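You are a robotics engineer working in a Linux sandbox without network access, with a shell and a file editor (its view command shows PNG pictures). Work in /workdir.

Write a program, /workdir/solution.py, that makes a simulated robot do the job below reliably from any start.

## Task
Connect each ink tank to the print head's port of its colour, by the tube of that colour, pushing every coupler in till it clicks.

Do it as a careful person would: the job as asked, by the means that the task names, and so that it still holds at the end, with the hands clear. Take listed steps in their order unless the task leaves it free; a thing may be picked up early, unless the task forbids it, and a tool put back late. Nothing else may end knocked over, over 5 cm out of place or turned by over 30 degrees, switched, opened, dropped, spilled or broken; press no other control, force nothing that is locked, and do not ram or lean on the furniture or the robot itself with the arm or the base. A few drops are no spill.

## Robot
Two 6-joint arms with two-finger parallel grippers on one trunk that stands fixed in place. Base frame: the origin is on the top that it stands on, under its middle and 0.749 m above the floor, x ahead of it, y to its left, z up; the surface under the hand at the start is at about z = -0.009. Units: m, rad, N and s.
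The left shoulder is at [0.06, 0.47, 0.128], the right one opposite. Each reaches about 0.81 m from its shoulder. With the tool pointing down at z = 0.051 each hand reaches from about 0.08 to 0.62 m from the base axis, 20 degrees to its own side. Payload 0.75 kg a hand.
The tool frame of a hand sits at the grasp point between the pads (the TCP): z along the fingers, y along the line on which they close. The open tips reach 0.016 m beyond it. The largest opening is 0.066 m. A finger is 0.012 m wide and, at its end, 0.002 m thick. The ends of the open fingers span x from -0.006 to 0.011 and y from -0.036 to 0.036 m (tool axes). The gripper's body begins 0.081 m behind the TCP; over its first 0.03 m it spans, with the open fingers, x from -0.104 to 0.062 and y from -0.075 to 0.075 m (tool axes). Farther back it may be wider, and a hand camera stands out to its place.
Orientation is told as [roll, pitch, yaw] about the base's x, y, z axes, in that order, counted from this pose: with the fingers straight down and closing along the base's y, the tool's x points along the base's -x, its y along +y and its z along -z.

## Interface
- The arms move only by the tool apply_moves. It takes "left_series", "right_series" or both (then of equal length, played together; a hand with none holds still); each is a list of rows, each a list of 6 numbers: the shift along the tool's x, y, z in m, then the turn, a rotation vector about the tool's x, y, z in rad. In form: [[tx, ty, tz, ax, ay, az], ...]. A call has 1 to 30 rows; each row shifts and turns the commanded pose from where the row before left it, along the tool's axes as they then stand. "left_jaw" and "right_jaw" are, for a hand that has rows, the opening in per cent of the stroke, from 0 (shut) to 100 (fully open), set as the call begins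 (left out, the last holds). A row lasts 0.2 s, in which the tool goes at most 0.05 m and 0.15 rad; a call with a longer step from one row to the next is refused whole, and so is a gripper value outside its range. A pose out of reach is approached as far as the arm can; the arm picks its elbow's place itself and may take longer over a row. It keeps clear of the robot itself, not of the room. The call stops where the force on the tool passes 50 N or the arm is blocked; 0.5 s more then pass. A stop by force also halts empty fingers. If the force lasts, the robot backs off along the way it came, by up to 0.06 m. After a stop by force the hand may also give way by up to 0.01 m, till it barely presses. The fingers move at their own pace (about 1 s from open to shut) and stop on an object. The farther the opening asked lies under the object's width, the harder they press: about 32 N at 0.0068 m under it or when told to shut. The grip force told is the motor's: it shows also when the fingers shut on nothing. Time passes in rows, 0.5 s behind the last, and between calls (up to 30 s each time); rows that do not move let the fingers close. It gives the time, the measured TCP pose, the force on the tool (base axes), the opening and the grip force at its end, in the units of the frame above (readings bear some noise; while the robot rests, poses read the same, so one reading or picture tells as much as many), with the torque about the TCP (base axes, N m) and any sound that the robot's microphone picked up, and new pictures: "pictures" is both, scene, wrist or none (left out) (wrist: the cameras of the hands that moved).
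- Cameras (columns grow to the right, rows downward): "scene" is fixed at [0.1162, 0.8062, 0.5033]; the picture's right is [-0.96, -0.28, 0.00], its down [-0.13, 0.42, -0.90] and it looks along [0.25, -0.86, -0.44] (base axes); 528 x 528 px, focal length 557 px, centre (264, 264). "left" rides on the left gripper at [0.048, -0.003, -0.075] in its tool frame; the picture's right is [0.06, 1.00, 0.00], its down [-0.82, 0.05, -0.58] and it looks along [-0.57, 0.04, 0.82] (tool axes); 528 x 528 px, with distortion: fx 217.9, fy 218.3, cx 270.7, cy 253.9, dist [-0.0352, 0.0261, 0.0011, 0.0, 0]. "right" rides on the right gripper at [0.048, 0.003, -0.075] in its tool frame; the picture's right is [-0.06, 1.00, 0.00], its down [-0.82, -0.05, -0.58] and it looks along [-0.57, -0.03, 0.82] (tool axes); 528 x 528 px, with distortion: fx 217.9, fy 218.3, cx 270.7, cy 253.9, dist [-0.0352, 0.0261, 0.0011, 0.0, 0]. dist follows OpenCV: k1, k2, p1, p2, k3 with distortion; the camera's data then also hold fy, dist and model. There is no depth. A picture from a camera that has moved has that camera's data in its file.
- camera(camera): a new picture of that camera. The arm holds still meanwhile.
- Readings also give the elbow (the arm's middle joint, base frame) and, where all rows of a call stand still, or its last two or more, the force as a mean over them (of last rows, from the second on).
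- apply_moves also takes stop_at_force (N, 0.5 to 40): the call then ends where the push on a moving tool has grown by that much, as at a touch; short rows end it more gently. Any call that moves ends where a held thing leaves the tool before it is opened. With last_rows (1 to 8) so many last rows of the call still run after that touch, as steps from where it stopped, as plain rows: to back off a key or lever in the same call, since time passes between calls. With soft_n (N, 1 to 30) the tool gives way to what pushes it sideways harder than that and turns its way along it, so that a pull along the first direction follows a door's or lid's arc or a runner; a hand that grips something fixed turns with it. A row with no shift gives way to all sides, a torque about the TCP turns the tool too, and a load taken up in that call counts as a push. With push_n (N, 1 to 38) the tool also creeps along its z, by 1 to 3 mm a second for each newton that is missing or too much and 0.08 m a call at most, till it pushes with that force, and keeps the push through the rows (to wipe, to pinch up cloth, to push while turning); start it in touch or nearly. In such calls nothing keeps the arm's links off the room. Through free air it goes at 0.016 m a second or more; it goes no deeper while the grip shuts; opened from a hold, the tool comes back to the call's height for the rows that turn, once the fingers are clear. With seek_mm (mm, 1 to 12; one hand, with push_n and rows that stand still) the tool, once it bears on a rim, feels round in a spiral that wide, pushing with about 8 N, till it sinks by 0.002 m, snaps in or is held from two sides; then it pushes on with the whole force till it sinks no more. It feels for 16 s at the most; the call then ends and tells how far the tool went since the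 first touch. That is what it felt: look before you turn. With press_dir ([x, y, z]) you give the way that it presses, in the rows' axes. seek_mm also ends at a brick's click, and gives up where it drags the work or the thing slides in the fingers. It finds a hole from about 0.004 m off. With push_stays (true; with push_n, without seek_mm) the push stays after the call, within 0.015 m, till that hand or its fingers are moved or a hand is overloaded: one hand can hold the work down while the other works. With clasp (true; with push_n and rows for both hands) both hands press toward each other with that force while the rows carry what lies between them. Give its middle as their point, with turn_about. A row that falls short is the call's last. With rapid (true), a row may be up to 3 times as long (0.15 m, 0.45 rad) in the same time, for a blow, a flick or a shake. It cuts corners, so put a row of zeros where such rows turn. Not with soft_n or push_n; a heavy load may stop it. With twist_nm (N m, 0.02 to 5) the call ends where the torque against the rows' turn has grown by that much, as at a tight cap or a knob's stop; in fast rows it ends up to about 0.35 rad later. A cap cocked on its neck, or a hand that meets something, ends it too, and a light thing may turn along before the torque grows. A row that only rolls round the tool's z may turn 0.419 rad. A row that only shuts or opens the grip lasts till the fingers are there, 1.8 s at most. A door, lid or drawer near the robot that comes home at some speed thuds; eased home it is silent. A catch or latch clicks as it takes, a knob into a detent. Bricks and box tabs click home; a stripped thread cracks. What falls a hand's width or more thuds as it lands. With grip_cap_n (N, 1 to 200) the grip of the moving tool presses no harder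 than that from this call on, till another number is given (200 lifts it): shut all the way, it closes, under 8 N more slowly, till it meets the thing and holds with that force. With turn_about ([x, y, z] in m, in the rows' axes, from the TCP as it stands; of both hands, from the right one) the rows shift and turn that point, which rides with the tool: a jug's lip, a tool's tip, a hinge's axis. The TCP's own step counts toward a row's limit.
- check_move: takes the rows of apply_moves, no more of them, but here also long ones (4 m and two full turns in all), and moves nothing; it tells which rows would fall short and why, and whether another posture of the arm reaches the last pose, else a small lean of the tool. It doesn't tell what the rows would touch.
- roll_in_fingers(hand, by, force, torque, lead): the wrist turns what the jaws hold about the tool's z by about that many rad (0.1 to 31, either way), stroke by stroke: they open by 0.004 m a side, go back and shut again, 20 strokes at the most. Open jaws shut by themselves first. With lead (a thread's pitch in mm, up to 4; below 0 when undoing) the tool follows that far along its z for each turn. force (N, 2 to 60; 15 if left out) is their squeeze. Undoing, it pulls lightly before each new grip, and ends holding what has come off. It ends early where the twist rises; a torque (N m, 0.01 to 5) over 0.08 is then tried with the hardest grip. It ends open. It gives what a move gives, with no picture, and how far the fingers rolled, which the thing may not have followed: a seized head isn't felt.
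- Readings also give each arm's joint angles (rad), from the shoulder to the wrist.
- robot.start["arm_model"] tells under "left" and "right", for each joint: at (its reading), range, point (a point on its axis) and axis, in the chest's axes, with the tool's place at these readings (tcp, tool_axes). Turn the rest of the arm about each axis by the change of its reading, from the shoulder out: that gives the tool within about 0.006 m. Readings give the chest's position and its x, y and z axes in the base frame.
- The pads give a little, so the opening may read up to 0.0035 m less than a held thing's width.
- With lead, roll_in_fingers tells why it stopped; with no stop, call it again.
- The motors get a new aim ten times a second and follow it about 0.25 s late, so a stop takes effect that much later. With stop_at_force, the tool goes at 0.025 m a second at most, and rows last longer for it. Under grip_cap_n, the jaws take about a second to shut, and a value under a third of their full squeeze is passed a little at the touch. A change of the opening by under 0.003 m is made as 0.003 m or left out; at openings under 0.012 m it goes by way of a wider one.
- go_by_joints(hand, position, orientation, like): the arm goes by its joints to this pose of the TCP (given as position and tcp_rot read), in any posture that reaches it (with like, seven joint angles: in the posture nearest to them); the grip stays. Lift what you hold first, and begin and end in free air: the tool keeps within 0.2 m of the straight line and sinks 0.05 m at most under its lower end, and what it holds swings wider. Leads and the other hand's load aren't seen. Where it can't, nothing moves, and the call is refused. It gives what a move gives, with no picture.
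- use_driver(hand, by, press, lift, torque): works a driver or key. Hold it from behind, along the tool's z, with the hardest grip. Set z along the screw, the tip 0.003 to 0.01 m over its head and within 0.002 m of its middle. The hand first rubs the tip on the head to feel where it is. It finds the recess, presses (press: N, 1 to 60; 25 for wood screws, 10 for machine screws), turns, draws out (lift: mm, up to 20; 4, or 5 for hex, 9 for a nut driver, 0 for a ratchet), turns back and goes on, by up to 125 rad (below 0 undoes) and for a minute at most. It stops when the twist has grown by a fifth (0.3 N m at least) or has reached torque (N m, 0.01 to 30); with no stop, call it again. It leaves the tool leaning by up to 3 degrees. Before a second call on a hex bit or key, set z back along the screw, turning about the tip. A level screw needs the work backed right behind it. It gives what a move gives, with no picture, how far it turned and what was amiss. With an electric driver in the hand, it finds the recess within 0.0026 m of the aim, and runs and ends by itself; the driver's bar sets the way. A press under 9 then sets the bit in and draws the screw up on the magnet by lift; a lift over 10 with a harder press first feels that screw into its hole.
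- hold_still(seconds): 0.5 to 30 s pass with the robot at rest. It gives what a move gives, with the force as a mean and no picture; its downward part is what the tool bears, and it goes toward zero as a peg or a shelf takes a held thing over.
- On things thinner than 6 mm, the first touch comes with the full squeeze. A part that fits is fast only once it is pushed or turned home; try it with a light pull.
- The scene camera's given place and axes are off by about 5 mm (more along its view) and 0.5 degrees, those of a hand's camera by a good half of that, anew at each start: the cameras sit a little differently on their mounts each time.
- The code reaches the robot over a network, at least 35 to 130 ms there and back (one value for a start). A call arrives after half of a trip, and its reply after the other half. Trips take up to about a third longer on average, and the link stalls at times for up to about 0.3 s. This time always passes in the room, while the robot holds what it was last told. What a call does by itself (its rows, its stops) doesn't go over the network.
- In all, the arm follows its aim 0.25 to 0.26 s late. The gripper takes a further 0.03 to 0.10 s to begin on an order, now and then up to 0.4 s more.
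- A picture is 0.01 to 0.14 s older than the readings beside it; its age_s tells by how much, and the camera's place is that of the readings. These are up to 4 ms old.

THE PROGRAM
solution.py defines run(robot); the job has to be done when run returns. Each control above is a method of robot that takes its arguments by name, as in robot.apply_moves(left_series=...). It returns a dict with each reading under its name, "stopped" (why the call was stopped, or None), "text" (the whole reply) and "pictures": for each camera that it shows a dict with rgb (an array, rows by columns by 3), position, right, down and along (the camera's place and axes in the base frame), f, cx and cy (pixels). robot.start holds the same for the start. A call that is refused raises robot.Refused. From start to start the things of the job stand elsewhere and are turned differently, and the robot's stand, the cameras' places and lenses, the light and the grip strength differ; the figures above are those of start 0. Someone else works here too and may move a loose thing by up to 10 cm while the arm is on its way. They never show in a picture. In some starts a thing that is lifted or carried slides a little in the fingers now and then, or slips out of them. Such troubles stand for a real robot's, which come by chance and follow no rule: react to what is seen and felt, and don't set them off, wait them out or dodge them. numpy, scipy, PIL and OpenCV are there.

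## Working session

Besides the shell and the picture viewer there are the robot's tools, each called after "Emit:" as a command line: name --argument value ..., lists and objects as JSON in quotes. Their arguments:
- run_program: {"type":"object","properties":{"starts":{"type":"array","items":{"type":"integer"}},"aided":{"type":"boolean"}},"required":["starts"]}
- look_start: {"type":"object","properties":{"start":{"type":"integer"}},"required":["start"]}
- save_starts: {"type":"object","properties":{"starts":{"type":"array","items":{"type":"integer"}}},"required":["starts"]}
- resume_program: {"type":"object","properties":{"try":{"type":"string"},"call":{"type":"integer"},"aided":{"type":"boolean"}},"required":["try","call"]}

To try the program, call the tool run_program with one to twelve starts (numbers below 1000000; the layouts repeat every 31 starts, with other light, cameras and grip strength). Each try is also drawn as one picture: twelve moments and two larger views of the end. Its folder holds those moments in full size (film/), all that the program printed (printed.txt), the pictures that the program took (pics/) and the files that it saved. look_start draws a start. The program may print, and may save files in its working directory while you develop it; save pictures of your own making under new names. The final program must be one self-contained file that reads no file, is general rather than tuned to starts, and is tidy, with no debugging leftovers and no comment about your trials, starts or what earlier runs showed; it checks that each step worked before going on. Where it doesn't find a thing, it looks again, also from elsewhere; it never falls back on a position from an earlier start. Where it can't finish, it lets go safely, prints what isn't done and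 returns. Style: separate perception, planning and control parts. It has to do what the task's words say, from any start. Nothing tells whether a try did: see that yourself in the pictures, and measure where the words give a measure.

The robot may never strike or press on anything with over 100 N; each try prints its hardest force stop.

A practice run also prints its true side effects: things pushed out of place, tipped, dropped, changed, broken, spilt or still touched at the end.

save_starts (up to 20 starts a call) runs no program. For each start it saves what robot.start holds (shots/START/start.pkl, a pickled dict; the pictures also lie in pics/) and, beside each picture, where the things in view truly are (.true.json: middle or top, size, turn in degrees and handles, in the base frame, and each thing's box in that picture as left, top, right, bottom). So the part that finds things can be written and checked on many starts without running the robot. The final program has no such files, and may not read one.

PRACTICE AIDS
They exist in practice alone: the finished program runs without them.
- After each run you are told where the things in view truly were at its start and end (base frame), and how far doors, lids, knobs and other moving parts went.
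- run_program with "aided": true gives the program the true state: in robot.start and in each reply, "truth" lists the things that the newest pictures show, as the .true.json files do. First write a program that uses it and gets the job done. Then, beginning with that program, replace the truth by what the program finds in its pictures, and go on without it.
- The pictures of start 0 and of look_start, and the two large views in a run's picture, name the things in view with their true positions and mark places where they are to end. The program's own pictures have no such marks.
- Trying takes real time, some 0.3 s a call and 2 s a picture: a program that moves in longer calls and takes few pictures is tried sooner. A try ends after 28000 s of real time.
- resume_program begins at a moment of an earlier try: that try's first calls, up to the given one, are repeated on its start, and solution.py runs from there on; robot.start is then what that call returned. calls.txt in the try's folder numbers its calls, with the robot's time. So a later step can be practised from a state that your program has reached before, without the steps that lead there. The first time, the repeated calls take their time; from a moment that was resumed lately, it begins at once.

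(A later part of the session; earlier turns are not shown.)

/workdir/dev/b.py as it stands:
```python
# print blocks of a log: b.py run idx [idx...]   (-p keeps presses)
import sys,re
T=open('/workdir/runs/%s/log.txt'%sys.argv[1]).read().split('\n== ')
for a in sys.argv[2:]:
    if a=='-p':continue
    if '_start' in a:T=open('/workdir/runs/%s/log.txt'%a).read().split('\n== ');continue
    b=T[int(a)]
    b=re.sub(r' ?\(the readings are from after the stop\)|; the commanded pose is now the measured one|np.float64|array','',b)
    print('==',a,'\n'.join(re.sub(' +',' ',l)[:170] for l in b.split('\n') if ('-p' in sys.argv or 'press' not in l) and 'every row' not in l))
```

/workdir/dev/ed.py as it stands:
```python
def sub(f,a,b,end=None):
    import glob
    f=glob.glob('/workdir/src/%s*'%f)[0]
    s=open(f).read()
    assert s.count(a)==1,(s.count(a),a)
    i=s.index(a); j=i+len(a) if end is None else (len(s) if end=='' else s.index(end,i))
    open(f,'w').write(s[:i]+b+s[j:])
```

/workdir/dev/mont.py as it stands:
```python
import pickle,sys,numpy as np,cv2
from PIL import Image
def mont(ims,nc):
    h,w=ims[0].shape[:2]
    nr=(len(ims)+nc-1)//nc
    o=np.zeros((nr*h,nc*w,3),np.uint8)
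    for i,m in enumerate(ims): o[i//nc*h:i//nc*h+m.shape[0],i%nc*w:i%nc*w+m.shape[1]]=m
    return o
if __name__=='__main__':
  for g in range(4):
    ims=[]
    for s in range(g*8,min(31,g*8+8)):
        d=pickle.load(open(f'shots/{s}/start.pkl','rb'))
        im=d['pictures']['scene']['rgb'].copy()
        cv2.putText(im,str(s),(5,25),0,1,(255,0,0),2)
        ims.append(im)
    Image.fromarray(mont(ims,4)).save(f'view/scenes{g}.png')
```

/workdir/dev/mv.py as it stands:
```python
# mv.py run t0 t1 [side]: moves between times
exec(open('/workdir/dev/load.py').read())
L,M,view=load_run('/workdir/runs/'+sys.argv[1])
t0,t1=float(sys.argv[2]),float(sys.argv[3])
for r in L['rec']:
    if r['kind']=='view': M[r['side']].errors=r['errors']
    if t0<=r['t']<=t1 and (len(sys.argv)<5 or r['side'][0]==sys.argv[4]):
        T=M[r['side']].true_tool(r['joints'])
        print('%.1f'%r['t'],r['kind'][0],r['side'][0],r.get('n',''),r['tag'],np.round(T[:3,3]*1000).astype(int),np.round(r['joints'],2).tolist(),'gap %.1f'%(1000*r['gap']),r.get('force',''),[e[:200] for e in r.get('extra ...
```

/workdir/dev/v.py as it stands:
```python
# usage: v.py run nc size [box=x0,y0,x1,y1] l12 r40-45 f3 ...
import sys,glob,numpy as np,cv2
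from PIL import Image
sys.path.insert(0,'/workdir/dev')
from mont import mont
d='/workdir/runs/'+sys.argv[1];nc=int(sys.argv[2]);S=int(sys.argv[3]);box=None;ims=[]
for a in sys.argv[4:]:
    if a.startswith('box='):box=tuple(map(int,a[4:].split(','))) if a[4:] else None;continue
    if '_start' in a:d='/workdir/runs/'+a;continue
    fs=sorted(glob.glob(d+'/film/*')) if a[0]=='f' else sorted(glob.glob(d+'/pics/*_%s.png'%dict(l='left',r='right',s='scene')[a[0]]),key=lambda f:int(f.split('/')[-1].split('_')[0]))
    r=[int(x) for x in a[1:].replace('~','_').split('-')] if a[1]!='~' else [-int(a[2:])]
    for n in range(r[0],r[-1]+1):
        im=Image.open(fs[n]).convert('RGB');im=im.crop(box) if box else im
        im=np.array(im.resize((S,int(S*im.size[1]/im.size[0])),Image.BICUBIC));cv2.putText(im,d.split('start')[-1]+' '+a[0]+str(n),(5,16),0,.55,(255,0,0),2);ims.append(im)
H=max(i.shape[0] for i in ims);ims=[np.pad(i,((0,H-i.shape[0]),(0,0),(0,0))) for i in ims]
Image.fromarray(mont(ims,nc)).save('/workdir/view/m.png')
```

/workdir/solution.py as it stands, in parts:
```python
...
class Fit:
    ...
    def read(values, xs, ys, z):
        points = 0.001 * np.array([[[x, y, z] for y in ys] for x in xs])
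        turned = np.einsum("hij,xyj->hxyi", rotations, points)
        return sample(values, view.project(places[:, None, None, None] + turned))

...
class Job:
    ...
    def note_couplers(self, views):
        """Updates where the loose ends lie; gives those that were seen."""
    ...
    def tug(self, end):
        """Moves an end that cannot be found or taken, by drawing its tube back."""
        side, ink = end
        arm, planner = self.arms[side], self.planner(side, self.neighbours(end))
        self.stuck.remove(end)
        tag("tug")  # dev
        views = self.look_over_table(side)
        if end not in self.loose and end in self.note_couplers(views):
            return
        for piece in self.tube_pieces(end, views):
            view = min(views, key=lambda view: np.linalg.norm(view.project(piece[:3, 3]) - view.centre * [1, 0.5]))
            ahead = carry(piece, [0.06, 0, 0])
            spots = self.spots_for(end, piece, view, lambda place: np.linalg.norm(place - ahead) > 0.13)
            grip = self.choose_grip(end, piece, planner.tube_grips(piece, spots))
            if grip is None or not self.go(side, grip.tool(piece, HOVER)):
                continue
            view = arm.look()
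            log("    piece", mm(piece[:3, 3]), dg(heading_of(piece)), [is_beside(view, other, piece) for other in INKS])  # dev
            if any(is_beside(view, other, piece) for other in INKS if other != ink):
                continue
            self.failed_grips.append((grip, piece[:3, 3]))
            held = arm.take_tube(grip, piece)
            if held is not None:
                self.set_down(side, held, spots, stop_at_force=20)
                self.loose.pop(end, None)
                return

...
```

```bash
cd /workdir && python3 dev/mv.py 026_start168 224 252 r | cut -c1-110 | sed 's/\[[0-9.]*, [^]]*\]//'; python3 dev/v.py 027_start216 4 330 l25 l26 l28 l30; python3 dev/b.py 027_start216 9 10 | cut -c1-150
```

```text
225.2 m r  latch [363 -60  88]  gap 29.6 [1.9 3.3 1.3] []
225.2 v r 23 latch [363 -60  88]  gap 29.6  []
227.8 m r  latch [363 -58  65]  gap 29.6 [0.3 2.4 3.9] []
229.0 m r  latch [363 -58  58]  gap 29.6 [-0.7  1.8  3.7] []
230.1 m r  latch [362 -60  55]  gap 7.0 [-2.8 -4.7  0.5] []
231.7 m r  latch [364 -56  56]  gap 7.6 [-8.2 -9.3 -0.9] []
233.4 m r  latch [364 -56  54]  gap 7.4 [-22.  -12.1   0.9] []
234.8 m r  latch [364 -56  53]  gap 7.4 [-0.2 -0.2  1. ] []
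234.8 v r 24 latch [364 -56  53]  gap 7.4  []
235.8 m r  latch [364 -55  53]  gap 26.4 [1.8 4.  0. ] []
237.7 m r  latch [358 -55  79]  gap 26.4 [-0.1 -0.1 -4.2] []
239.3 m r  latch [347 -55 109]  gap 26.4 [-0.4  0.7 -3.7] []
240.6 m r  latch [362 -59  90]  gap 30.4 [-1.  -1.4  2.4] []
240.6 v r 25 latch [362 -59  90]  gap 30.4  []
243.1 m r  latch [365 -58  61]  gap 30.4 [0.3 2.  2.4] []
244.1 m r  latch [363 -59  58]  gap 30.4 [5.  8.5 0.1] []
245.2 m r  latch [363 -60  57]  gap 6.8 [ 4.2  7.  -0.9] []
246.6 m r  latch [364 -58  58]  gap 7.0 [ -9.2 -10.6   1. ] []
248.4 m r  latch [370 -59  59]  gap 8.0 [-15.4  -8.2   0.1] []
250.0 m r  latch [372 -60  60]  gap 7.8 [-20.7  -6.9   0.5] []
251.2 m r  latch [375 -60  60]  gap 7.8 [-25.7  -5.7  -0.7] ['heard: snap
== 9 ('left', 'black') t 450 views 26 28
 saw lb(163,372,0,91|1.17) lm(89,234,0,98|0.49)
 grip 20.0 26.0 False clear 42.6
 saw lb(164,369,0,92|0.82)
 down [-0.5 0.5 -0.2] [ 0.1 0.1 -0.1] [0.2 0.5 2.8]
 down [0.4 0. 0.6] [ 0.1 0.1 -0.1] [1.3 0. 2.7]
 down [ 0.1 -0. -0.7] [-0.2 -0.1 -0.2] [ 2.5 -1.1 -0.8]
 gap 3.2 26.6
 held [ 0. -0.1 -1.9] [-0.8 0.1 1.1] 0.47 0.30 0.7
 depth [ 4.3 -0.1 16.8]
 set down (([213.4, 297.3, 6.3]), (80.0))
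== 10 ('left', 'black') t 493 views 29 28
 saw lb(215,300,0,67|1.16)
 grip 20.0 0.0 False clear 73.3
 saw lb(214,299,0,67|1.27)
 down [-0.2 -0. 0.2] [0.5 0.1 0. ] [-0.4 -0.2 4. ]
 down [-1.7 0.8 0.8] [-0.2 0.2 -0.4] [-0.3 -1.4 4.2]
 gap -0.6 27.2
 held [ 0.3 0. -1. ] [-0.5 -0.7 0. ] 0.66 0.28 0.0
 depth [ 4.3 0. 10.9]
 held [ 0.9 0. -1.6] [-0.4 -1.1 0.2] 0.68 0.30 0.0
 disc [-0. 0.4 -0.1] [-0. -0. 0.] 14 1.00 0.11 [0. 0. 0.]
 near [-6.7 -0.6 -1.1]
 touch [ 0.8 -0.6 0.3]
```

View /workdir/view/m.png

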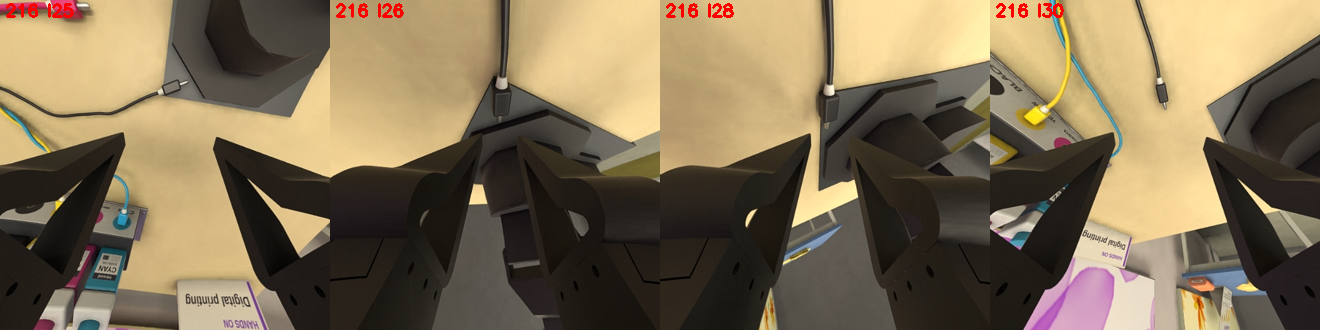

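```bash
cd /workdir && cat > /tmp/e.py <<'EOF'
exec(open('/workdir/dev/ed.py').read())
sub('60','''        if end not in self.loose and end in self.note_couplers(views):
''','''        if not views or (end not in self.loose and end in self.note_couplers(views)):
''')
EOF
python3 /tmp/e.py && rm -rf src_bak3 && cp -r src src_bak3 && python3 dev/build.py final && grep -nE "\blog\(|\btag\(|dump\(|record_|DRAW|truth|open\(|pickle|start [0-9]|trial[s ]|import " solution.py; grep -n "#" solution.py | cut -c1-140; awk 'length>120' solution.py | wc -l; grep -n "print(" solution.py; tail -45 solution.py
```

```text
1849 lines
10:import itertools
11:from collections import Counter
12:from dataclasses import dataclass
14:import cv2
15:import numpy as np
16:from scipy.optimize import least_squares
17:from scipy.spatial.transform import Rotation
759:        ranging = np.log(np.linalg.norm(local, axis=1) / (distance * scales[landmarks])) / (0.001 * distance / size)
26:# Shapes at nominal size. A coupler's frame lies in the middle of its body with x
27:# along the nose; a port's frame lies in its mouth with x pointing inward.
39:# ------------------------------------------------------------------ geometry
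186:# ---------------------------------------------------------------- perception
664:# --------------------------------------------------------------- calibration
787:# ------------------------------------------------------------------ planning
807:    box_edges([-0.021, -0.076, -0.100], [0.021, 0.076, -0.075]),   # rail
808:    box_edges([0.020, -0.011, -0.093], [0.062, 0.011, -0.075]),    # camera
809:    box_edges([-0.112, -0.027, -0.138], [-0.065, 0.027, -0.098]),  # bracket
810:    box_edges([-0.040, -0.040, -0.220], [0.040, 0.040, -0.130])])  # wrist
1082:        # Each round asks for a clearance and, on the way to the port, for room to let the coupler sag in the fingers.
1124:# ------------------------------------------------------------------- control
1126:STIFFNESS = np.array([86.0, 180.0, 230.0, 21.0, 76.0, 20.0])  # of the joints, in N m a rad
1127:ROW_LIMITS = (0.048, 0.145)  # shift and turn
1270:                # The upper finger of a leaning hand gets down far enough only once the jaws have narrowed.
1364:# ----------------------------------------------------------------------- job
1366:# Poses as x, y, z, heading and tilt (degrees) for the left hand; mirrored for the right.
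1373:# Views of a panel as angle (degrees), distance and place along it.
1375:# Where the nose is aimed, across and up from the middle of the port, try by try.
1403:    # What is known
1457:    # Moving about
1482:    # Looking
1568:    # Working
1584:            # Tubes that hang by one end lie in slack loops, which the next one may catch.
1692:                # A nose that meets the panel early is farther from the camera than it seemed, so lower too.
1757:            # A tube that was dragged along clings to the pad till it is slack again.
0
1836:            print(f"Not done: the {side} end of the {ink} tube is not clicked into its port.")
1847:        print(f"The robot refused a call: {refusal}")
        elif end in self.stuck:
            self.tug(end)
        elif blockers:
            end = blockers[0]
            self.work_on(end, None)
        else:
            self.work_on(end, self.port(end))
        if end not in self.plugged:
            self.setbacks[end] += 1
            if self.setbacks[end] % 4 == 0 and end not in self.unlatched:
                self.stuck.add(end)

    def connect(self):
        if not self.survey_table():
            return
        for _ in range(60):
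            ends = [end for end in self.open_ends() if self.setbacks[end] < 12]
            if not ends:
                return
            end = min(ends, key=self.cost)
            try:
                self.step(end)
            except self.robot.Refused:
                self.setbacks[end] += 1
                self.let_go()
            if not self.open_ends() or any(arm.sounds["pop"] for arm in self.arms.values()):
                self.inspect(end[0])

    def finish(self):
        """Tells what is left undone, lets go and takes the hands away."""
        for side, ink in self.open_ends():
            print(f"Not done: the {side} end of the {ink} tube is not clicked into its port.")
        self.let_go()
        for side in SIDES:
            self.park(side)


def run(robot):
    job = Job(robot)
    try:
        job.connect()
    except robot.Refused as refusal:
        print(f"The robot refused a call: {refusal}")
    finally:
        job.finish()
```

Emit:
run_program --starts '[1001,1002,1003,1004,1005,1006,1007,1008]'

```text
start 1001: the program ran to its end; ended at 699 s after 379 calls; force stops 0; side effects: none; picture: runs/028_start1001/film.png
truly, at the start (base frame, m): magenta ink tube middle [0.359, 0.055, 0.002]; magenta coupler middle [0.296, 0.309, 0.006], turned 47.0 degrees; magenta coupler middle [0.442, -0.187, 0.006], turned -83.0 degrees; black ink tube middle [0.39, -0.146, 0.001]; black coupler middle [0.434, 0.093, 0.006], turned -31.0 degrees; black coupler middle [0.403, -0.39, 0.006], turned -163.0 degrees; cyan ink tube middle [0.306, -0.076, 0.001]; cyan coupler middle [0.311, 0.179, 0.006], turned -64.0 degrees; cyan coupler middle [0.278, -0.339, 0.006], turned 35.0 degrees; yellow ink tube middle [0.359, -0.008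, 0.002]; yellow coupler middle [0.435, 0.239, 0.006], turned -28.0 degrees; yellow coupler middle [0.325, -0.27, 0.006], turned 79.0 degrees
truly, at the end (base frame, m): magenta ink tube middle [0.358, -0.021, 0.024]; magenta coupler middle [0.452, 0.174, 0.046], turned 37.0 degrees; magenta coupler middle [0.441, -0.217, 0.046], turned -179.0 degrees; black ink tube middle [0.323, -0.064, 0.018]; black coupler middle [0.449, 0.068, 0.046], turned 7.0 degrees; black coupler middle [0.442, -0.174, 0.046], turned 128.0 degrees; cyan ink tube middle [0.344, 0.051, 0.026]; cyan coupler middle [0.454, 0.228, 0.046], turned 41.0 degrees; cyan coupler middle [0.443, -0.13, 0.046], turned -160.0 degrees; yellow ink tube middle [0.334, 0.048, 0.022]; yellow coupler middle [0.451, 0.121, 0.046], turned 64.0 degrees; yellow coupler middle [0.445, -0.087, 0.046], turned 142.0 degrees; leaf print fabric bolt middle [0.682, -0.527, 0.022], turned -5.0 degrees

start 1002: the program ran to its end; ended at 620 s after 323 calls; force stops 0; side effects: none; picture: runs/028_start1002/film.png
truly, at the start (base frame, m): magenta ink tube middle [0.179, 0.101, -0.007]; magenta coupler middle [0.129, 0.35, -0.002], turned 110.0 degrees; magenta coupler middle [0.122, -0.149, -0.002], turned 57.0 degrees; black ink tube middle [0.374, 0.168, -0.007]; black coupler middle [0.307, 0.424, -0.002], turned 96.0 degrees; black coupler middle [0.442, -0.087, -0.002], turned 117.0 degrees; cyan ink tube middle [0.262, -0.025, -0.007]; cyan coupler middle [0.295, 0.223, -0.002], turned -70.0 degrees; cyan coupler middle [0.314, -0.278, -0.002], turned -14.0 degrees; yellow ink tube middle [0.391, 0.096, -0.006]; yellow coupler middle [0.363, 0.356, -0.002], turned 127.0 degrees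; yellow coupler middle [0.363, -0.163, -0.002], turned 42.0 degrees
truly, at the end (base frame, m): magenta ink tube middle [0.344, 0.071, 0.025]; magenta coupler middle [0.416, 0.276, 0.038], turned 96.0 degrees; magenta coupler middle [0.454, -0.112, 0.038], turned 87.0 degrees; black ink tube middle [0.313, 0.038, 0.012]; black coupler middle [0.426, 0.172, 0.038], turned 19.0 degrees; black coupler middle [0.451, -0.07, 0.038], turned 169.0 degrees; cyan ink tube middle [0.327, 0.133, 0.02]; cyan coupler middle [0.411, 0.329, 0.038], turned 93.0 degrees; cyan coupler middle [0.446, -0.027, 0.038], turned 159.0 degrees; yellow ink tube middle [0.309, 0.091, 0.01]; yellow coupler middle [0.421, 0.224, 0.038], turned -43.0 degrees; yellow coupler middle [0.442, 0.016, 0.038], turned -85.0 degrees; table sign middle [0.639, 0.647, 0.036], turned -70.0 degrees

start 1003: the program ran to its end; ended at 573 s after 304 calls; force stops 0; side effects: none; picture: runs/028_start1003/film.png
truly, at the start (base frame, m): magenta ink tube middle [0.156, 0.049, -0.002]; magenta coupler middle [0.117, 0.305, 0.003], turned 94.0 degrees; magenta coupler middle [0.118, -0.207, 0.003], turned 67.0 degrees; black ink tube middle [0.209, 0.16, -0.002]; black coupler middle [0.209, 0.422, 0.003], turned 82.0 degrees; black coupler middle [0.272, -0.088, 0.003], turned 145.0 degrees; cyan ink tube middle [0.306, 0.025, -0.002]; cyan coupler middle [0.274, 0.287, 0.003], turned 85.0 degrees; cyan coupler middle [0.339, -0.237, 0.003], turned 90.0 degrees; yellow ink tube middle [0.36, 0.118, -0.002]; yellow coupler middle [0.384, 0.374, 0.003], turned 92.0 degrees; yellow coupler middle [0.398, -0.125, 0.003], turned -119.0 degrees
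truly, at the end (base frame, m): magenta ink tube middle [0.329, 0.088, 0.029]; magenta coupler middle [0.404, 0.291, 0.043], turned 147.0 degrees; magenta coupler middle [0.437, -0.097, 0.042], turned 97.0 degrees; black ink tube middle [0.298, 0.064, 0.017]; black coupler middle [0.413, 0.188, 0.042], turned 73.0 degrees; black coupler middle [0.433, -0.055, 0.042], turned 117.0 degrees; cyan ink tube middle [0.315, 0.155, 0.016]; cyan coupler middle [0.4, 0.343, 0.043], turned -179.0 degrees; cyan coupler middle [0.43, -0.012, 0.042], turned 163.0 degrees; yellow ink tube middle [0.292, 0.108, 0.016]; yellow coupler middle [0.408, 0.239, 0.042], turned -38.0 degrees; yellow coupler middle [0.426, 0.03, 0.042], turned -90.0 degrees; table sign middle [0.632, 0.658, 0.044], turned -71.0 degrees

start 1004: the program ran to its end; ended at 580 s after 309 calls; force stops 0; side effects: none; picture: runs/028_start1004/film.png
truly, at the start (base frame, m): magenta ink tube middle [0.257, -0.015, -0.004]; magenta coupler middle [0.159, 0.228, 0.0], turned -60.0 degrees; magenta coupler middle [0.334, -0.267, 0.0], turned 104.0 degrees; black ink tube middle [0.223, 0.142, -0.005]; black coupler middle [0.196, 0.404, 0.0], turned 104.0 degrees; black coupler middle [0.263, -0.118, 0.0], turned 117.0 degrees; cyan ink tube middle [0.285, 0.093, -0.005]; cyan coupler middle [0.249, 0.354, 0.0], turned 42.0 degrees; cyan coupler middle [0.366, -0.157, 0.0], turned 116.0 degrees; yellow ink tube middle [0.262, 0.006, -0.003]; yellow coupler middle [0.267, 0.267, 0.0], turned -104.0 degrees; yellow coupler middle [0.308, -0.254, 0.0], turned 105.0 degrees
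truly, at the end (base frame, m): magenta ink tube middle [0.308, 0.067, 0.022]; magenta coupler middle [0.373, 0.274, 0.041], turned -172.0 degrees; magenta coupler middle [0.42, -0.117, 0.041], turned 107.0 degrees; black ink tube middle [0.274, 0.028, 0.018]; black coupler middle [0.386, 0.166, 0.041], turned 148.0 degrees; black coupler middle [0.414, -0.073, 0.041], turned 54.0 degrees; cyan ink tube middle [0.289, 0.135, 0.013]; cyan coupler middle [0.367, 0.327, 0.041], turned 21.0 degrees; cyan coupler middle [0.409, -0.029, 0.041], turned 144.0 degrees; yellow ink tube middle [0.264, 0.094, 0.014]; yellow coupler middle [0.38, 0.22, 0.041], turned 37.0 degrees; yellow coupler middle [0.404, 0.015, 0.041], turned 155.0 degrees; table sign middle [0.591, 0.647, 0.041], turned -69.0 degrees

start 1005: the program ran to its end; ended at 617 s after 335 calls; force stops 0; side effects: none; picture: runs/028_start1005/film.png
truly, at the start (base frame, m): magenta ink tube middle [0.266, 0.198, 0.004]; magenta coupler middle [0.264, 0.462, 0.007], turned 80.0 degrees; magenta coupler middle [0.259, -0.066, 0.007], turned 98.0 degrees; black ink tube middle [0.115, -0.062, 0.003]; black coupler middle [0.226, 0.164, 0.007], turned 34.0 degrees; black coupler middle [0.156, -0.288, 0.007], turned -96.0 degrees; cyan ink tube middle [0.259, -0.065, 0.006]; cyan coupler middle [0.313, 0.189, 0.008], turned 159.0 degrees; cyan coupler middle [0.191, -0.316, 0.007], turned -24.0 degrees; yellow ink tube middle [0.351, 0.037, 0.003]; yellow coupler middle [0.392, 0.29, 0.007], turned 106.0 degrees; yellow coupler middle [0.334, -0.213, 0.007], turned -172.0 degrees
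truly, at the end (base frame, m): magenta ink tube middle [0.311, 0.054, 0.02]; magenta coupler middle [0.392, 0.251, 0.047], turned 54.0 degrees; magenta coupler middle [0.403, -0.139, 0.047], turned -14.0 degrees; black ink tube middle [0.272, 0.021, 0.023]; black coupler middle [0.395, 0.147, 0.047], turned 170.0 degrees; black coupler middle [0.403, -0.097, 0.047], turned 67.0 degrees; cyan ink tube middle [0.298, 0.109, 0.022]; cyan coupler middle [0.389, 0.302, 0.046], turned -87.0 degrees; cyan coupler middle [0.401, -0.054, 0.047], turned -94.0 degrees; yellow ink tube middle [0.267, 0.084, 0.021]; yellow coupler middle [0.393, 0.199, 0.047], turned 84.0 degrees; yellow coupler middle [0.399, -0.011, 0.047], turned 175.0 degrees; leaf print fabric bolt middle [0.661, -0.435, 0.072], turned 30.0 degrees; table sign middle [0.638, 0.605, 0.048], turned -74.0 degrees

start 1006: the program ran to its end; ended at 627 s after 338 calls; force stops 0; side effects: none; picture: runs/028_start1006/film.png
truly, at the start (base frame, m): magenta ink tube middle [0.142, -0.132, -0.003]; magenta coupler middle [0.031, 0.099, 0.001], turned -175.0 degrees; magenta coupler middle [0.283, -0.326, 0.002], turned -74.0 degrees; black ink tube middle [0.17, -0.042, -0.003]; black coupler middle [0.185, 0.207, 0.001], turned -38.0 degrees; black coupler middle [0.23, -0.296, 0.001], turned -82.0 degrees; cyan ink tube middle [0.336, -0.086, -0.003]; cyan coupler middle [0.285, 0.17, 0.002], turned -77.0 degrees; cyan coupler middle [0.308, -0.34, 0.001], turned 25.0 degrees; yellow ink tube middle [0.336, 0.038, -0.003]; yellow coupler middle [0.224, 0.273, 0.001], turned -91.0 degrees; yellow coupler middle [0.407, -0.209, 0.001], turned 59.0 degrees
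truly, at the end (base frame, m): magenta ink tube middle [0.301, 0.003, 0.03]; magenta coupler middle [0.368, 0.212, 0.04], turned 76.0 degrees; magenta coupler middle [0.412, -0.175, 0.04], turned 106.0 degrees; black ink tube middle [0.27, -0.03, 0.015]; black coupler middle [0.38, 0.109, 0.04], turned 70.0 degrees; black coupler middle [0.407, -0.133, 0.041], turned 48.0 degrees; cyan ink tube middle [0.284, 0.064, 0.016]; cyan coupler middle [0.363, 0.262, 0.04], turned -83.0 degrees; cyan coupler middle [0.402, -0.091, 0.04], turned 160.0 degrees; yellow ink tube middle [0.274, 0.037, 0.016]; yellow coupler middle [0.374, 0.161, 0.04], turned -84.0 degrees; yellow coupler middle [0.398, -0.05, 0.041], turned 54.0 degrees; table sign middle [0.584, 0.585, 0.045], turned -70.0 degrees

start 1007: the program ran to its end; ended at 564 s after 286 calls; force stops 0; side effects: none; picture: runs/028_start1007/film.png
truly, at the start (base frame, m): magenta ink tube middle [0.084, -0.028, 0.001]; magenta coupler middle [0.124, 0.223, 0.005], turned -118.0 degrees; magenta coupler middle [0.078, -0.283, 0.005], turned 104.0 degrees; black ink tube middle [0.3, -0.012, 0.001]; black coupler middle [0.348, 0.243, 0.005], turned 112.0 degrees; black coupler middle [0.234, -0.265, 0.005], turned 92.0 degrees; cyan ink tube middle [0.169, 0.105, 0.001]; cyan coupler middle [0.238, 0.353, 0.005], turned -49.0 degrees; cyan coupler middle [0.174, -0.156, 0.005], turned 104.0 degrees; yellow ink tube middle [0.301, 0.123, 0.002]; yellow coupler middle [0.321, 0.385, 0.005], turned 59.0 degrees; yellow coupler middle [0.325, -0.14, 0.005], turned -64.0 degrees
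truly, at the end (base frame, m): magenta ink tube middle [0.27, 0.078, 0.031]; magenta coupler middle [0.376, 0.272, 0.047], turned -112.0 degrees; magenta coupler middle [0.354, -0.12, 0.046], turned 179.0 degrees; black ink tube middle [0.252, 0.075, 0.024]; black coupler middle [0.37, 0.164, 0.046], turned 60.0 degrees; black coupler middle [0.357, -0.077, 0.046], turned 110.0 degrees; cyan ink tube middle [0.264, 0.149, 0.025]; cyan coupler middle [0.379, 0.325, 0.047], turned 131.0 degrees; cyan coupler middle [0.359, -0.032, 0.046], turned 179.0 degrees; yellow ink tube middle [0.248, 0.144, 0.02]; yellow coupler middle [0.371, 0.218, 0.046], turned 43.0 degrees; yellow coupler middle [0.361, 0.011, 0.046], turned 106.0 degrees; leaf print fabric bolt middle [0.587, -0.435, 0.021], turned -6.0 degrees; table sign middle [0.654, 0.603, 0.049], turned -79.0 degrees

start 1008: the program ran to its end; ended at 600 s after 313 calls; force stops 0; side effects: none; picture: runs/028_start1008/film.png
truly, at the start (base frame, m): magenta ink tube middle [0.171, -0.009, -0.002]; magenta coupler middle [0.121, 0.244, 0.002], turned 109.0 degrees; magenta coupler middle [0.203, -0.268, 0.002], turned 123.0 degrees; black ink tube middle [0.317, 0.182, -0.001]; black coupler middle [0.248, 0.437, 0.002], turned 88.0 degrees; black coupler middle [0.383, -0.074, 0.003], turned -77.0 degrees; cyan ink tube middle [0.263, 0.081, -0.002]; cyan coupler middle [0.217, 0.321, 0.002], turned 120.0 degrees; cyan coupler middle [0.207, -0.17, 0.002], turned 176.0 degrees; yellow ink tube middle [0.355, 0.015, -0.002]; yellow coupler middle [0.368, 0.279, 0.002], turned 76.0 degrees; yellow coupler middle [0.341, -0.249, 0.002], turned 85.0 degrees
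truly, at the end (base frame, m): magenta ink tube middle [0.296, 0.082, 0.027]; magenta coupler middle [0.376, 0.287, 0.043], turned -148.0 degrees; magenta coupler middle [0.404, -0.103, 0.043], turned -92.0 degrees; black ink tube middle [0.28, 0.077, 0.019]; black coupler middle [0.383, 0.182, 0.042], turned 32.0 degrees; black coupler middle [0.401, -0.06, 0.042], turned 137.0 degrees; cyan ink tube middle [0.282, 0.152, 0.019]; cyan coupler middle [0.372, 0.34, 0.043], turned 86.0 degrees; cyan coupler middle [0.398, -0.017, 0.042], turned 160.0 degrees; yellow ink tube middle [0.27, 0.14, 0.015]; yellow coupler middle [0.38, 0.234, 0.043], turned 62.0 degrees; yellow coupler middle [0.395, 0.026, 0.043], turned -90.0 degrees; table sign middle [0.609, 0.651, 0.043], turned -72.0 degrees; leaf print fabric bolt middle [0.674, -0.387, 0.021], turned 1.0 degrees
```

```bash
cd /workdir; wc -c runs/028_*/printed.txt | tail -9; ls runs/028_start1001; head -3 runs/028_start1001/calls.txt | cut -c1-200; grep -c -i "snap" runs/028_*/calls.txt; grep -i "stopped\|pop\|thud\|left the" runs/028_*/calls.txt | cut -c1-200 | head
```

```text
0 runs/028_start1001/printed.txt
0 runs/028_start1002/printed.txt
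0 runs/028_start1003/printed.txt
0 runs/028_start1004/printed.txt
0 runs/028_start1005/printed.txt
0 runs/028_start1006/printed.txt
0 runs/028_start1007/printed.txt
0 runs/028_start1008/printed.txt
0 total
calls.txt
film
film.png
pics
printed.txt
solution.py
1 5.2 s apply_moves
2 10.3 s apply_moves
3 10.3 s camera
runs/028_start1001/calls.txt:0
runs/028_start1002/calls.txt:0
runs/028_start1003/calls.txt:0
runs/028_start1004/calls.txt:0
runs/028_start1005/calls.txt:0
runs/028_start1006/calls.txt:0
runs/028_start1007/calls.txt:0
runs/028_start1008/calls.txt:0
```

```bash
cd /workdir && md5sum solution.py && wc -l solution.py && ls runs | tail -10
```

```text
9ce534f87014541147057318508f828b  solution.py
1849 solution.py
027_start230
027_start261
028_start1001
028_start1002
028_start1003
028_start1004
028_start1005
028_start1006
028_start1007
028_start1008
```

Emit:
run_program --starts '[2000,2001,2002,2003,2004,2005,2006,2007]'

```text
start 2000: the program ran to its end; ended at 541 s after 284 calls; force stops 0; side effects: none; picture: runs/029_start2000/film.png
truly, at the start (base frame, m): magenta ink tube middle [0.174, -0.011, -0.002]; magenta coupler middle [0.12, 0.236, 0.002], turned 128.0 degrees; magenta coupler middle [0.204, -0.267, 0.002], turned 142.0 degrees; black ink tube middle [0.317, 0.182, -0.001]; black coupler middle [0.248, 0.437, 0.002], turned 93.0 degrees; black coupler middle [0.383, -0.074, 0.003], turned -77.0 degrees; cyan ink tube middle [0.263, 0.087, -0.002]; cyan coupler middle [0.216, 0.321, 0.002], turned 133.0 degrees; cyan coupler middle [0.214, -0.165, 0.002], turned -163.0 degrees; yellow ink tube middle [0.355, 0.015, -0.002]; yellow coupler middle [0.368, 0.278, 0.002], turned 102.0 degrees; yellow coupler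 middle [0.341, -0.249, 0.002], turned 83.0 degrees
truly, at the end (base frame, m): magenta ink tube middle [0.299, 0.083, 0.031]; magenta coupler middle [0.376, 0.287, 0.043], turned 157.0 degrees; magenta coupler middle [0.404, -0.103, 0.043], turned 118.0 degrees; black ink tube middle [0.266, 0.064, 0.016]; black coupler middle [0.384, 0.182, 0.042], turned 47.0 degrees; black coupler middle [0.401, -0.06, 0.043], turned 156.0 degrees; cyan ink tube middle [0.282, 0.15, 0.025]; cyan coupler middle [0.371, 0.34, 0.043], turned 40.0 degrees; cyan coupler middle [0.398, -0.017, 0.043], turned 82.0 degrees; yellow ink tube middle [0.278, 0.082, 0.016]; yellow coupler middle [0.378, 0.234, 0.042], turned 47.0 degrees; yellow coupler middle [0.395, 0.026, 0.043], turned -89.0 degrees; table sign middle [0.609, 0.651, 0.043], turned -72.0 degrees; leaf print fabric bolt middle [0.674, -0.387, 0.021], turned 1.0 degrees

start 2001: the program ran to its end; ended at 613 s after 336 calls; force stops 0; side effects: none; picture: runs/029_start2001/film.png
truly, at the start (base frame, m): magenta ink tube middle [0.147, 0.101, -0.003]; magenta coupler middle [0.202, 0.355, 0.001], turned -3.0 degrees; magenta coupler middle [0.155, -0.152, 0.001], turned 134.0 degrees; black ink tube middle [0.271, 0.067, -0.003]; black coupler middle [0.258, 0.326, 0.006], turned 145.0 degrees; black coupler middle [0.28, -0.192, 0.001], turned 114.0 degrees; cyan ink tube middle [0.374, 0.233, -0.003]; cyan coupler middle [0.361, 0.495, 0.001], turned 81.0 degrees; cyan coupler middle [0.397, -0.029, 0.001], turned 100.0 degrees; yellow ink tube middle [0.325, 0.158, -0.002]; yellow coupler middle [0.219, 0.372, 0.003], turned 14.0 degrees; yellow coupler middle [0.375, -0.095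, 0.002], turned -174.0 degrees
truly, at the end (base frame, m): magenta ink tube middle [0.327, 0.172, 0.028]; magenta coupler middle [0.397, 0.376, 0.04], turned -159.0 degrees; magenta coupler middle [0.441, -0.009, 0.04], turned 49.0 degrees; black ink tube middle [0.297, 0.141, 0.015]; black coupler middle [0.409, 0.275, 0.04], turned 52.0 degrees; black coupler middle [0.436, 0.032, 0.04], turned -82.0 degrees; cyan ink tube middle [0.314, 0.236, 0.013]; cyan coupler middle [0.391, 0.427, 0.04], turned -63.0 degrees; cyan coupler middle [0.431, 0.073, 0.039], turned -89.0 degrees; yellow ink tube middle [0.302, 0.186, 0.018]; yellow coupler middle [0.402, 0.325, 0.04], turned -83.0 degrees; yellow coupler middle [0.427, 0.115, 0.04], turned -84.0 degrees

start 2002: the program ran to its end; ended at 615 s after 332 calls; force stops 0; side effects: none; picture: runs/029_start2002/film.png
truly, at the start (base frame, m): magenta ink tube middle [0.25, 0.238, -0.006]; magenta coupler middle [0.271, 0.502, -0.002], turned 71.0 degrees; magenta coupler middle [0.228, -0.026, -0.002], turned 89.0 degrees; black ink tube middle [0.194, 0.028, -0.006]; black coupler middle [0.137, 0.287, -0.002], turned 102.0 degrees; black coupler middle [0.251, -0.231, -0.002], turned 106.0 degrees; cyan ink tube middle [0.357, 0.179, -0.005]; cyan coupler middle [0.279, 0.432, -0.002], turned 78.0 degrees; cyan coupler middle [0.437, -0.073, -0.002], turned 160.0 degrees; yellow ink tube middle [0.33, 0.152, -0.005]; yellow coupler middle [0.378, 0.406, -0.002], turned -72.0 degrees; yellow coupler middle [0.291, -0.109, -0.002], turned 87.0 degrees
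truly, at the end (base frame, m): magenta ink tube middle [0.332, 0.127, 0.024]; magenta coupler middle [0.401, 0.335, 0.04], turned 28.0 degrees; magenta coupler middle [0.443, -0.057, 0.04], turned 61.0 degrees; black ink tube middle [0.3, 0.088, 0.017]; black coupler middle [0.413, 0.227, 0.04], turned 97.0 degrees; black coupler middle [0.438, -0.013, 0.04], turned 78.0 degrees; cyan ink tube middle [0.312, 0.199, 0.015]; cyan coupler middle [0.396, 0.389, 0.04], turned 13.0 degrees; cyan coupler middle [0.433, 0.032, 0.04], turned -97.0 degrees; yellow ink tube middle [0.306, 0.129, 0.013]; yellow coupler middle [0.408, 0.281, 0.04], turned 51.0 degrees; yellow coupler middle [0.429, 0.076, 0.04], turned -85.0 degrees

start 2003: the program ran to its end; ended at 534 s after 280 calls; force stops 0; side effects: none; picture: runs/029_start2003/film.png
truly, at the start (base frame, m): magenta ink tube middle [0.198, 0.035, -0.006]; magenta coupler middle [0.091, 0.274, -0.001], turned 96.0 degrees; magenta coupler middle [0.246, -0.221, -0.001], turned 79.0 degrees; black ink tube middle [0.117, -0.095, -0.005]; black coupler middle [0.241, 0.111, -0.001], turned -149.0 degrees; black coupler middle [0.177, -0.307, -0.001], turned -163.0 degrees; cyan ink tube middle [0.426, -0.104, -0.005]; cyan coupler middle [0.451, 0.158, 0.003], turned 169.0 degrees; cyan coupler middle [0.41, -0.368, -0.001], turned 41.0 degrees; yellow ink tube middle [0.419, 0.057, -0.005]; yellow coupler middle [0.418, 0.312, -0.001], turned -61.0 degrees; yellow coupler middle [0.377, -0.197, -0.001], turned -85.0 degrees
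truly, at the end (base frame, m): magenta ink tube middle [0.35, -0.005, 0.025]; magenta coupler middle [0.45, 0.187, 0.038], turned -123.0 degrees; magenta coupler middle [0.433, -0.201, 0.038], turned 31.0 degrees; black ink tube middle [0.315, -0.036, 0.012]; black coupler middle [0.447, 0.085, 0.038], turned 59.0 degrees; black coupler middle [0.434, -0.159, 0.038], turned 20.0 degrees; cyan ink tube middle [0.345, 0.061, 0.012]; cyan coupler middle [0.454, 0.238, 0.038], turned 42.0 degrees; cyan coupler middle [0.437, -0.117, 0.038], turned -162.0 degrees; yellow ink tube middle [0.319, 0.05, 0.01]; yellow coupler middle [0.449, 0.136, 0.038], turned -115.0 degrees; yellow coupler middle [0.439, -0.075, 0.038], turned 50.0 degrees; leaf print fabric bolt middle [0.666, -0.517, 0.064], turned -94.0 degrees

start 2004: the program ran to its end; ended at 649 s after 349 calls; force stops 0; side effects: none; picture: runs/029_start2004/film.png
truly, at the start (base frame, m): magenta ink tube middle [0.186, 0.006, 0.003]; magenta coupler middle [0.185, 0.261, 0.007], turned -34.0 degrees; magenta coupler middle [0.168, -0.256, 0.007], turned 100.0 degrees; black ink tube middle [0.262, 0.095, 0.003]; black coupler middle [0.211, 0.343, 0.007], turned -81.0 degrees; black coupler middle [0.223, -0.162, 0.007], turned 61.0 degrees; cyan ink tube middle [0.29, 0.032, 0.003]; cyan coupler middle [0.282, 0.297, 0.007], turned 78.0 degrees; cyan coupler middle [0.297, -0.232, 0.007], turned 85.0 degrees; yellow ink tube middle [0.335, -0.031, 0.003]; yellow coupler middle [0.327, 0.217, 0.007], turned 38.0 degrees; yellow coupler middle [0.375, -0.258, 0.008], turned -113.0 degrees
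truly, at the end (base frame, m): magenta ink tube middle [0.314, 0.031, 0.037]; magenta coupler middle [0.386, 0.236, 0.049], turned -179.0 degrees; magenta coupler middle [0.415, -0.156, 0.049], turned 79.0 degrees; black ink tube middle [0.277, -0.001, 0.022]; black coupler middle [0.394, 0.128, 0.049], turned -84.0 degrees; black coupler middle [0.411, -0.112, 0.048], turned 177.0 degrees; cyan ink tube middle [0.294, 0.101, 0.021]; cyan coupler middle [0.381, 0.29, 0.048], turned 7.0 degrees; cyan coupler middle [0.407, -0.068, 0.048], turned 102.0 degrees; yellow ink tube middle [0.268, 0.066, 0.021]; yellow coupler middle [0.39, 0.182, 0.048], turned 10.0 degrees; yellow coupler middle [0.405, -0.024, 0.048], turned 102.0 degrees; table sign middle [0.621, 0.599, 0.047], turned -72.0 degrees; leaf print fabric bolt middle [0.686, -0.439, 0.025], turned 1.0 degrees

start 2005: the program ran to its end; ended at 564 s after 293 calls; force stops 0; side effects: none; picture: runs/029_start2005/film.png
truly, at the start (base frame, m): magenta ink tube middle [0.204, 0.062, -0.002]; magenta coupler middle [0.128, 0.273, 0.002], turned 169.0 degrees; magenta coupler middle [0.149, -0.186, 0.002], turned -102.0 degrees; black ink tube middle [0.185, -0.051, -0.003]; black coupler middle [0.11, 0.203, 0.002], turned 104.0 degrees; black coupler middle [0.26, -0.304, 0.002], turned 112.0 degrees; cyan ink tube middle [0.269, 0.148, -0.003]; cyan coupler middle [0.308, 0.409, 0.002], turned 65.0 degrees; cyan coupler middle [0.235, -0.115, 0.002], turned 77.0 degrees; yellow ink tube middle [0.302, 0.001, -0.003]; yellow coupler middle [0.353, 0.258, 0.002], turned 52.0 degrees; yellow coupler middle [0.313, -0.26, 0.002], turned 109.0 degrees
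truly, at the end (base frame, m): magenta ink tube middle [0.313, 0.049, 0.024]; magenta coupler middle [0.385, 0.254, 0.043], turned 60.0 degrees; magenta coupler middle [0.417, -0.137, 0.043], turned -81.0 degrees; black ink tube middle [0.278, 0.011, 0.017]; black coupler middle [0.394, 0.147, 0.042], turned 69.0 degrees; black coupler middle [0.414, -0.093, 0.042], turned 155.0 degrees; cyan ink tube middle [0.295, 0.118, 0.015]; cyan coupler middle [0.38, 0.308, 0.042], turned 42.0 degrees; cyan coupler middle [0.41, -0.049, 0.042], turned 128.0 degrees; yellow ink tube middle [0.269, 0.082, 0.016]; yellow coupler middle [0.388, 0.201, 0.042], turned 67.0 degrees; yellow coupler middle [0.407, -0.006, 0.042], turned 134.0 degrees; table sign middle [0.615, 0.62, 0.042], turned -71.0 degrees; leaf print fabric bolt middle [0.691, -0.417, 0.021], turned 2.0 degrees

start 2006: the program ran to its end; ended at 582 s after 314 calls; force stops 0; side effects: none; picture: runs/029_start2006/film.png
truly, at the start (base frame, m): magenta ink tube middle [0.2, -0.052, -0.007]; magenta coupler middle [0.123, 0.195, -0.002], turned 98.0 degrees; magenta coupler middle [0.186, -0.307, -0.002], turned 45.0 degrees; black ink tube middle [0.269, 0.174, -0.007]; black coupler middle [0.26, 0.429, -0.002], turned 123.0 degrees; black coupler middle [0.238, -0.084, -0.002], turned 66.0 degrees; cyan ink tube middle [0.136, -0.036, -0.006]; cyan coupler middle [0.226, 0.2, -0.002], turned -78.0 degrees; cyan coupler middle [0.164, -0.262, -0.002], turned 158.0 degrees; yellow ink tube middle [0.32, -0.057, -0.007]; yellow coupler middle [0.369, 0.195, -0.002], turned 46.0 degrees; yellow coupler middle [0.366, -0.308, -0.002], turned 111.0 degrees
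truly, at the end (base frame, m): magenta ink tube middle [0.287, 0.031, 0.021]; magenta coupler middle [0.371, 0.235, 0.038], turned -121.0 degrees; magenta coupler middle [0.386, -0.154, 0.037], turned 129.0 degrees; black ink tube middle [0.315, -0.005, 0.008]; black coupler middle [0.375, 0.131, 0.038], turned 93.0 degrees; black coupler middle [0.385, -0.112, 0.038], turned 19.0 degrees; cyan ink tube middle [0.276, 0.102, 0.012]; cyan coupler middle [0.37, 0.288, 0.037], turned -22.0 degrees; cyan coupler middle [0.383, -0.069, 0.038], turned 43.0 degrees; yellow ink tube middle [0.299, 0.009, 0.016]; yellow coupler middle [0.373, 0.183, 0.037], turned -88.0 degrees; yellow coupler middle [0.381, -0.027, 0.038], turned 124.0 degrees; table sign middle [0.616, 0.591, 0.038], turned -74.0 degrees; leaf print fabric bolt middle [0.646, -0.448, 0.016], turned -1.0 degrees

start 2007: the program ran to its end; ended at 556 s after 295 calls; force stops 0; side effects: none; picture: runs/029_start2007/film.png
truly, at the start (base frame, m): magenta ink tube middle [0.17, 0.011, -0.001]; magenta coupler middle [0.213, 0.272, 0.004], turned 68.0 degrees; magenta coupler middle [0.123, -0.249, 0.004], turned 82.0 degrees; black ink tube middle [0.324, 0.154, -0.001]; black coupler middle [0.257, 0.409, 0.004], turned 130.0 degrees; black coupler middle [0.385, -0.103, 0.004], turned 103.0 degrees; cyan ink tube middle [0.29, 0.071, -0.001]; cyan coupler middle [0.272, 0.33, 0.004], turned 115.0 degrees; cyan coupler middle [0.332, -0.182, 0.004], turned 118.0 degrees; yellow ink tube middle [0.32, 0.067, 0.004]; yellow coupler middle [0.338, 0.302, 0.004], turned -133.0 degrees; yellow coupler middle [0.427, -0.159, 0.004], turned -69.0 degrees
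truly, at the end (base frame, m): magenta ink tube middle [0.311, 0.073, 0.032]; magenta coupler middle [0.385, 0.277, 0.044], turned 139.0 degrees; magenta coupler middle [0.42, -0.113, 0.044], turned -135.0 degrees; black ink tube middle [0.281, 0.064, 0.02]; black coupler middle [0.395, 0.171, 0.044], turned 60.0 degrees; black coupler middle [0.416, -0.07, 0.044], turned -117.0 degrees; cyan ink tube middle [0.305, 0.128, 0.019]; cyan coupler middle [0.382, 0.329, 0.044], turned 64.0 degrees; cyan coupler middle [0.412, -0.027, 0.044], turned 113.0 degrees; yellow ink tube middle [0.275, 0.09, 0.017]; yellow coupler middle [0.391, 0.224, 0.044], turned 63.0 degrees; yellow coupler middle [0.409, 0.016, 0.044], turned 145.0 degrees; table sign middle [0.614, 0.644, 0.048], turned -71.0 degrees
```

```bash
cd /workdir && wc -c runs/029_*/printed.txt && cat dev/endv.py && python3 dev/endv.py 029_start2000 029_start2001 029_start2003 029_start2006
```

```text
0 runs/029_start2000/printed.txt
0 runs/029_start2001/printed.txt
0 runs/029_start2002/printed.txt
0 runs/029_start2003/printed.txt
0 runs/029_start2004/printed.txt
0 runs/029_start2005/printed.txt
0 runs/029_start2006/printed.txt
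0 runs/029_start2007/printed.txt
0 total
# last picture of each hand + last film frame for each run
import sys,glob,cv2,numpy as np
rows=[]
for r in sys.argv[1:]:
    d=glob.glob('/workdir/runs/'+r)[0]
    fs=[sorted(glob.glob(d+'/pics/*%s.png'%s))[-1] for s in('left','right')]+[sorted(glob.glob(d+'/film/*'))[-1]]
    ims=[cv2.imread(f) for f in fs]
    ims=[ims[0][40:340,84:444],ims[1][40:340,84:444],cv2.resize(ims[2][110:360,0:300],(360,300))]
    row=np.hstack(ims);cv2.putText(row,r,(4,16),0,0.5,(0,0,255),2);rows.append(row)
cv2.imwrite('/workdir/view/m.png',np.vstack(rows))
```

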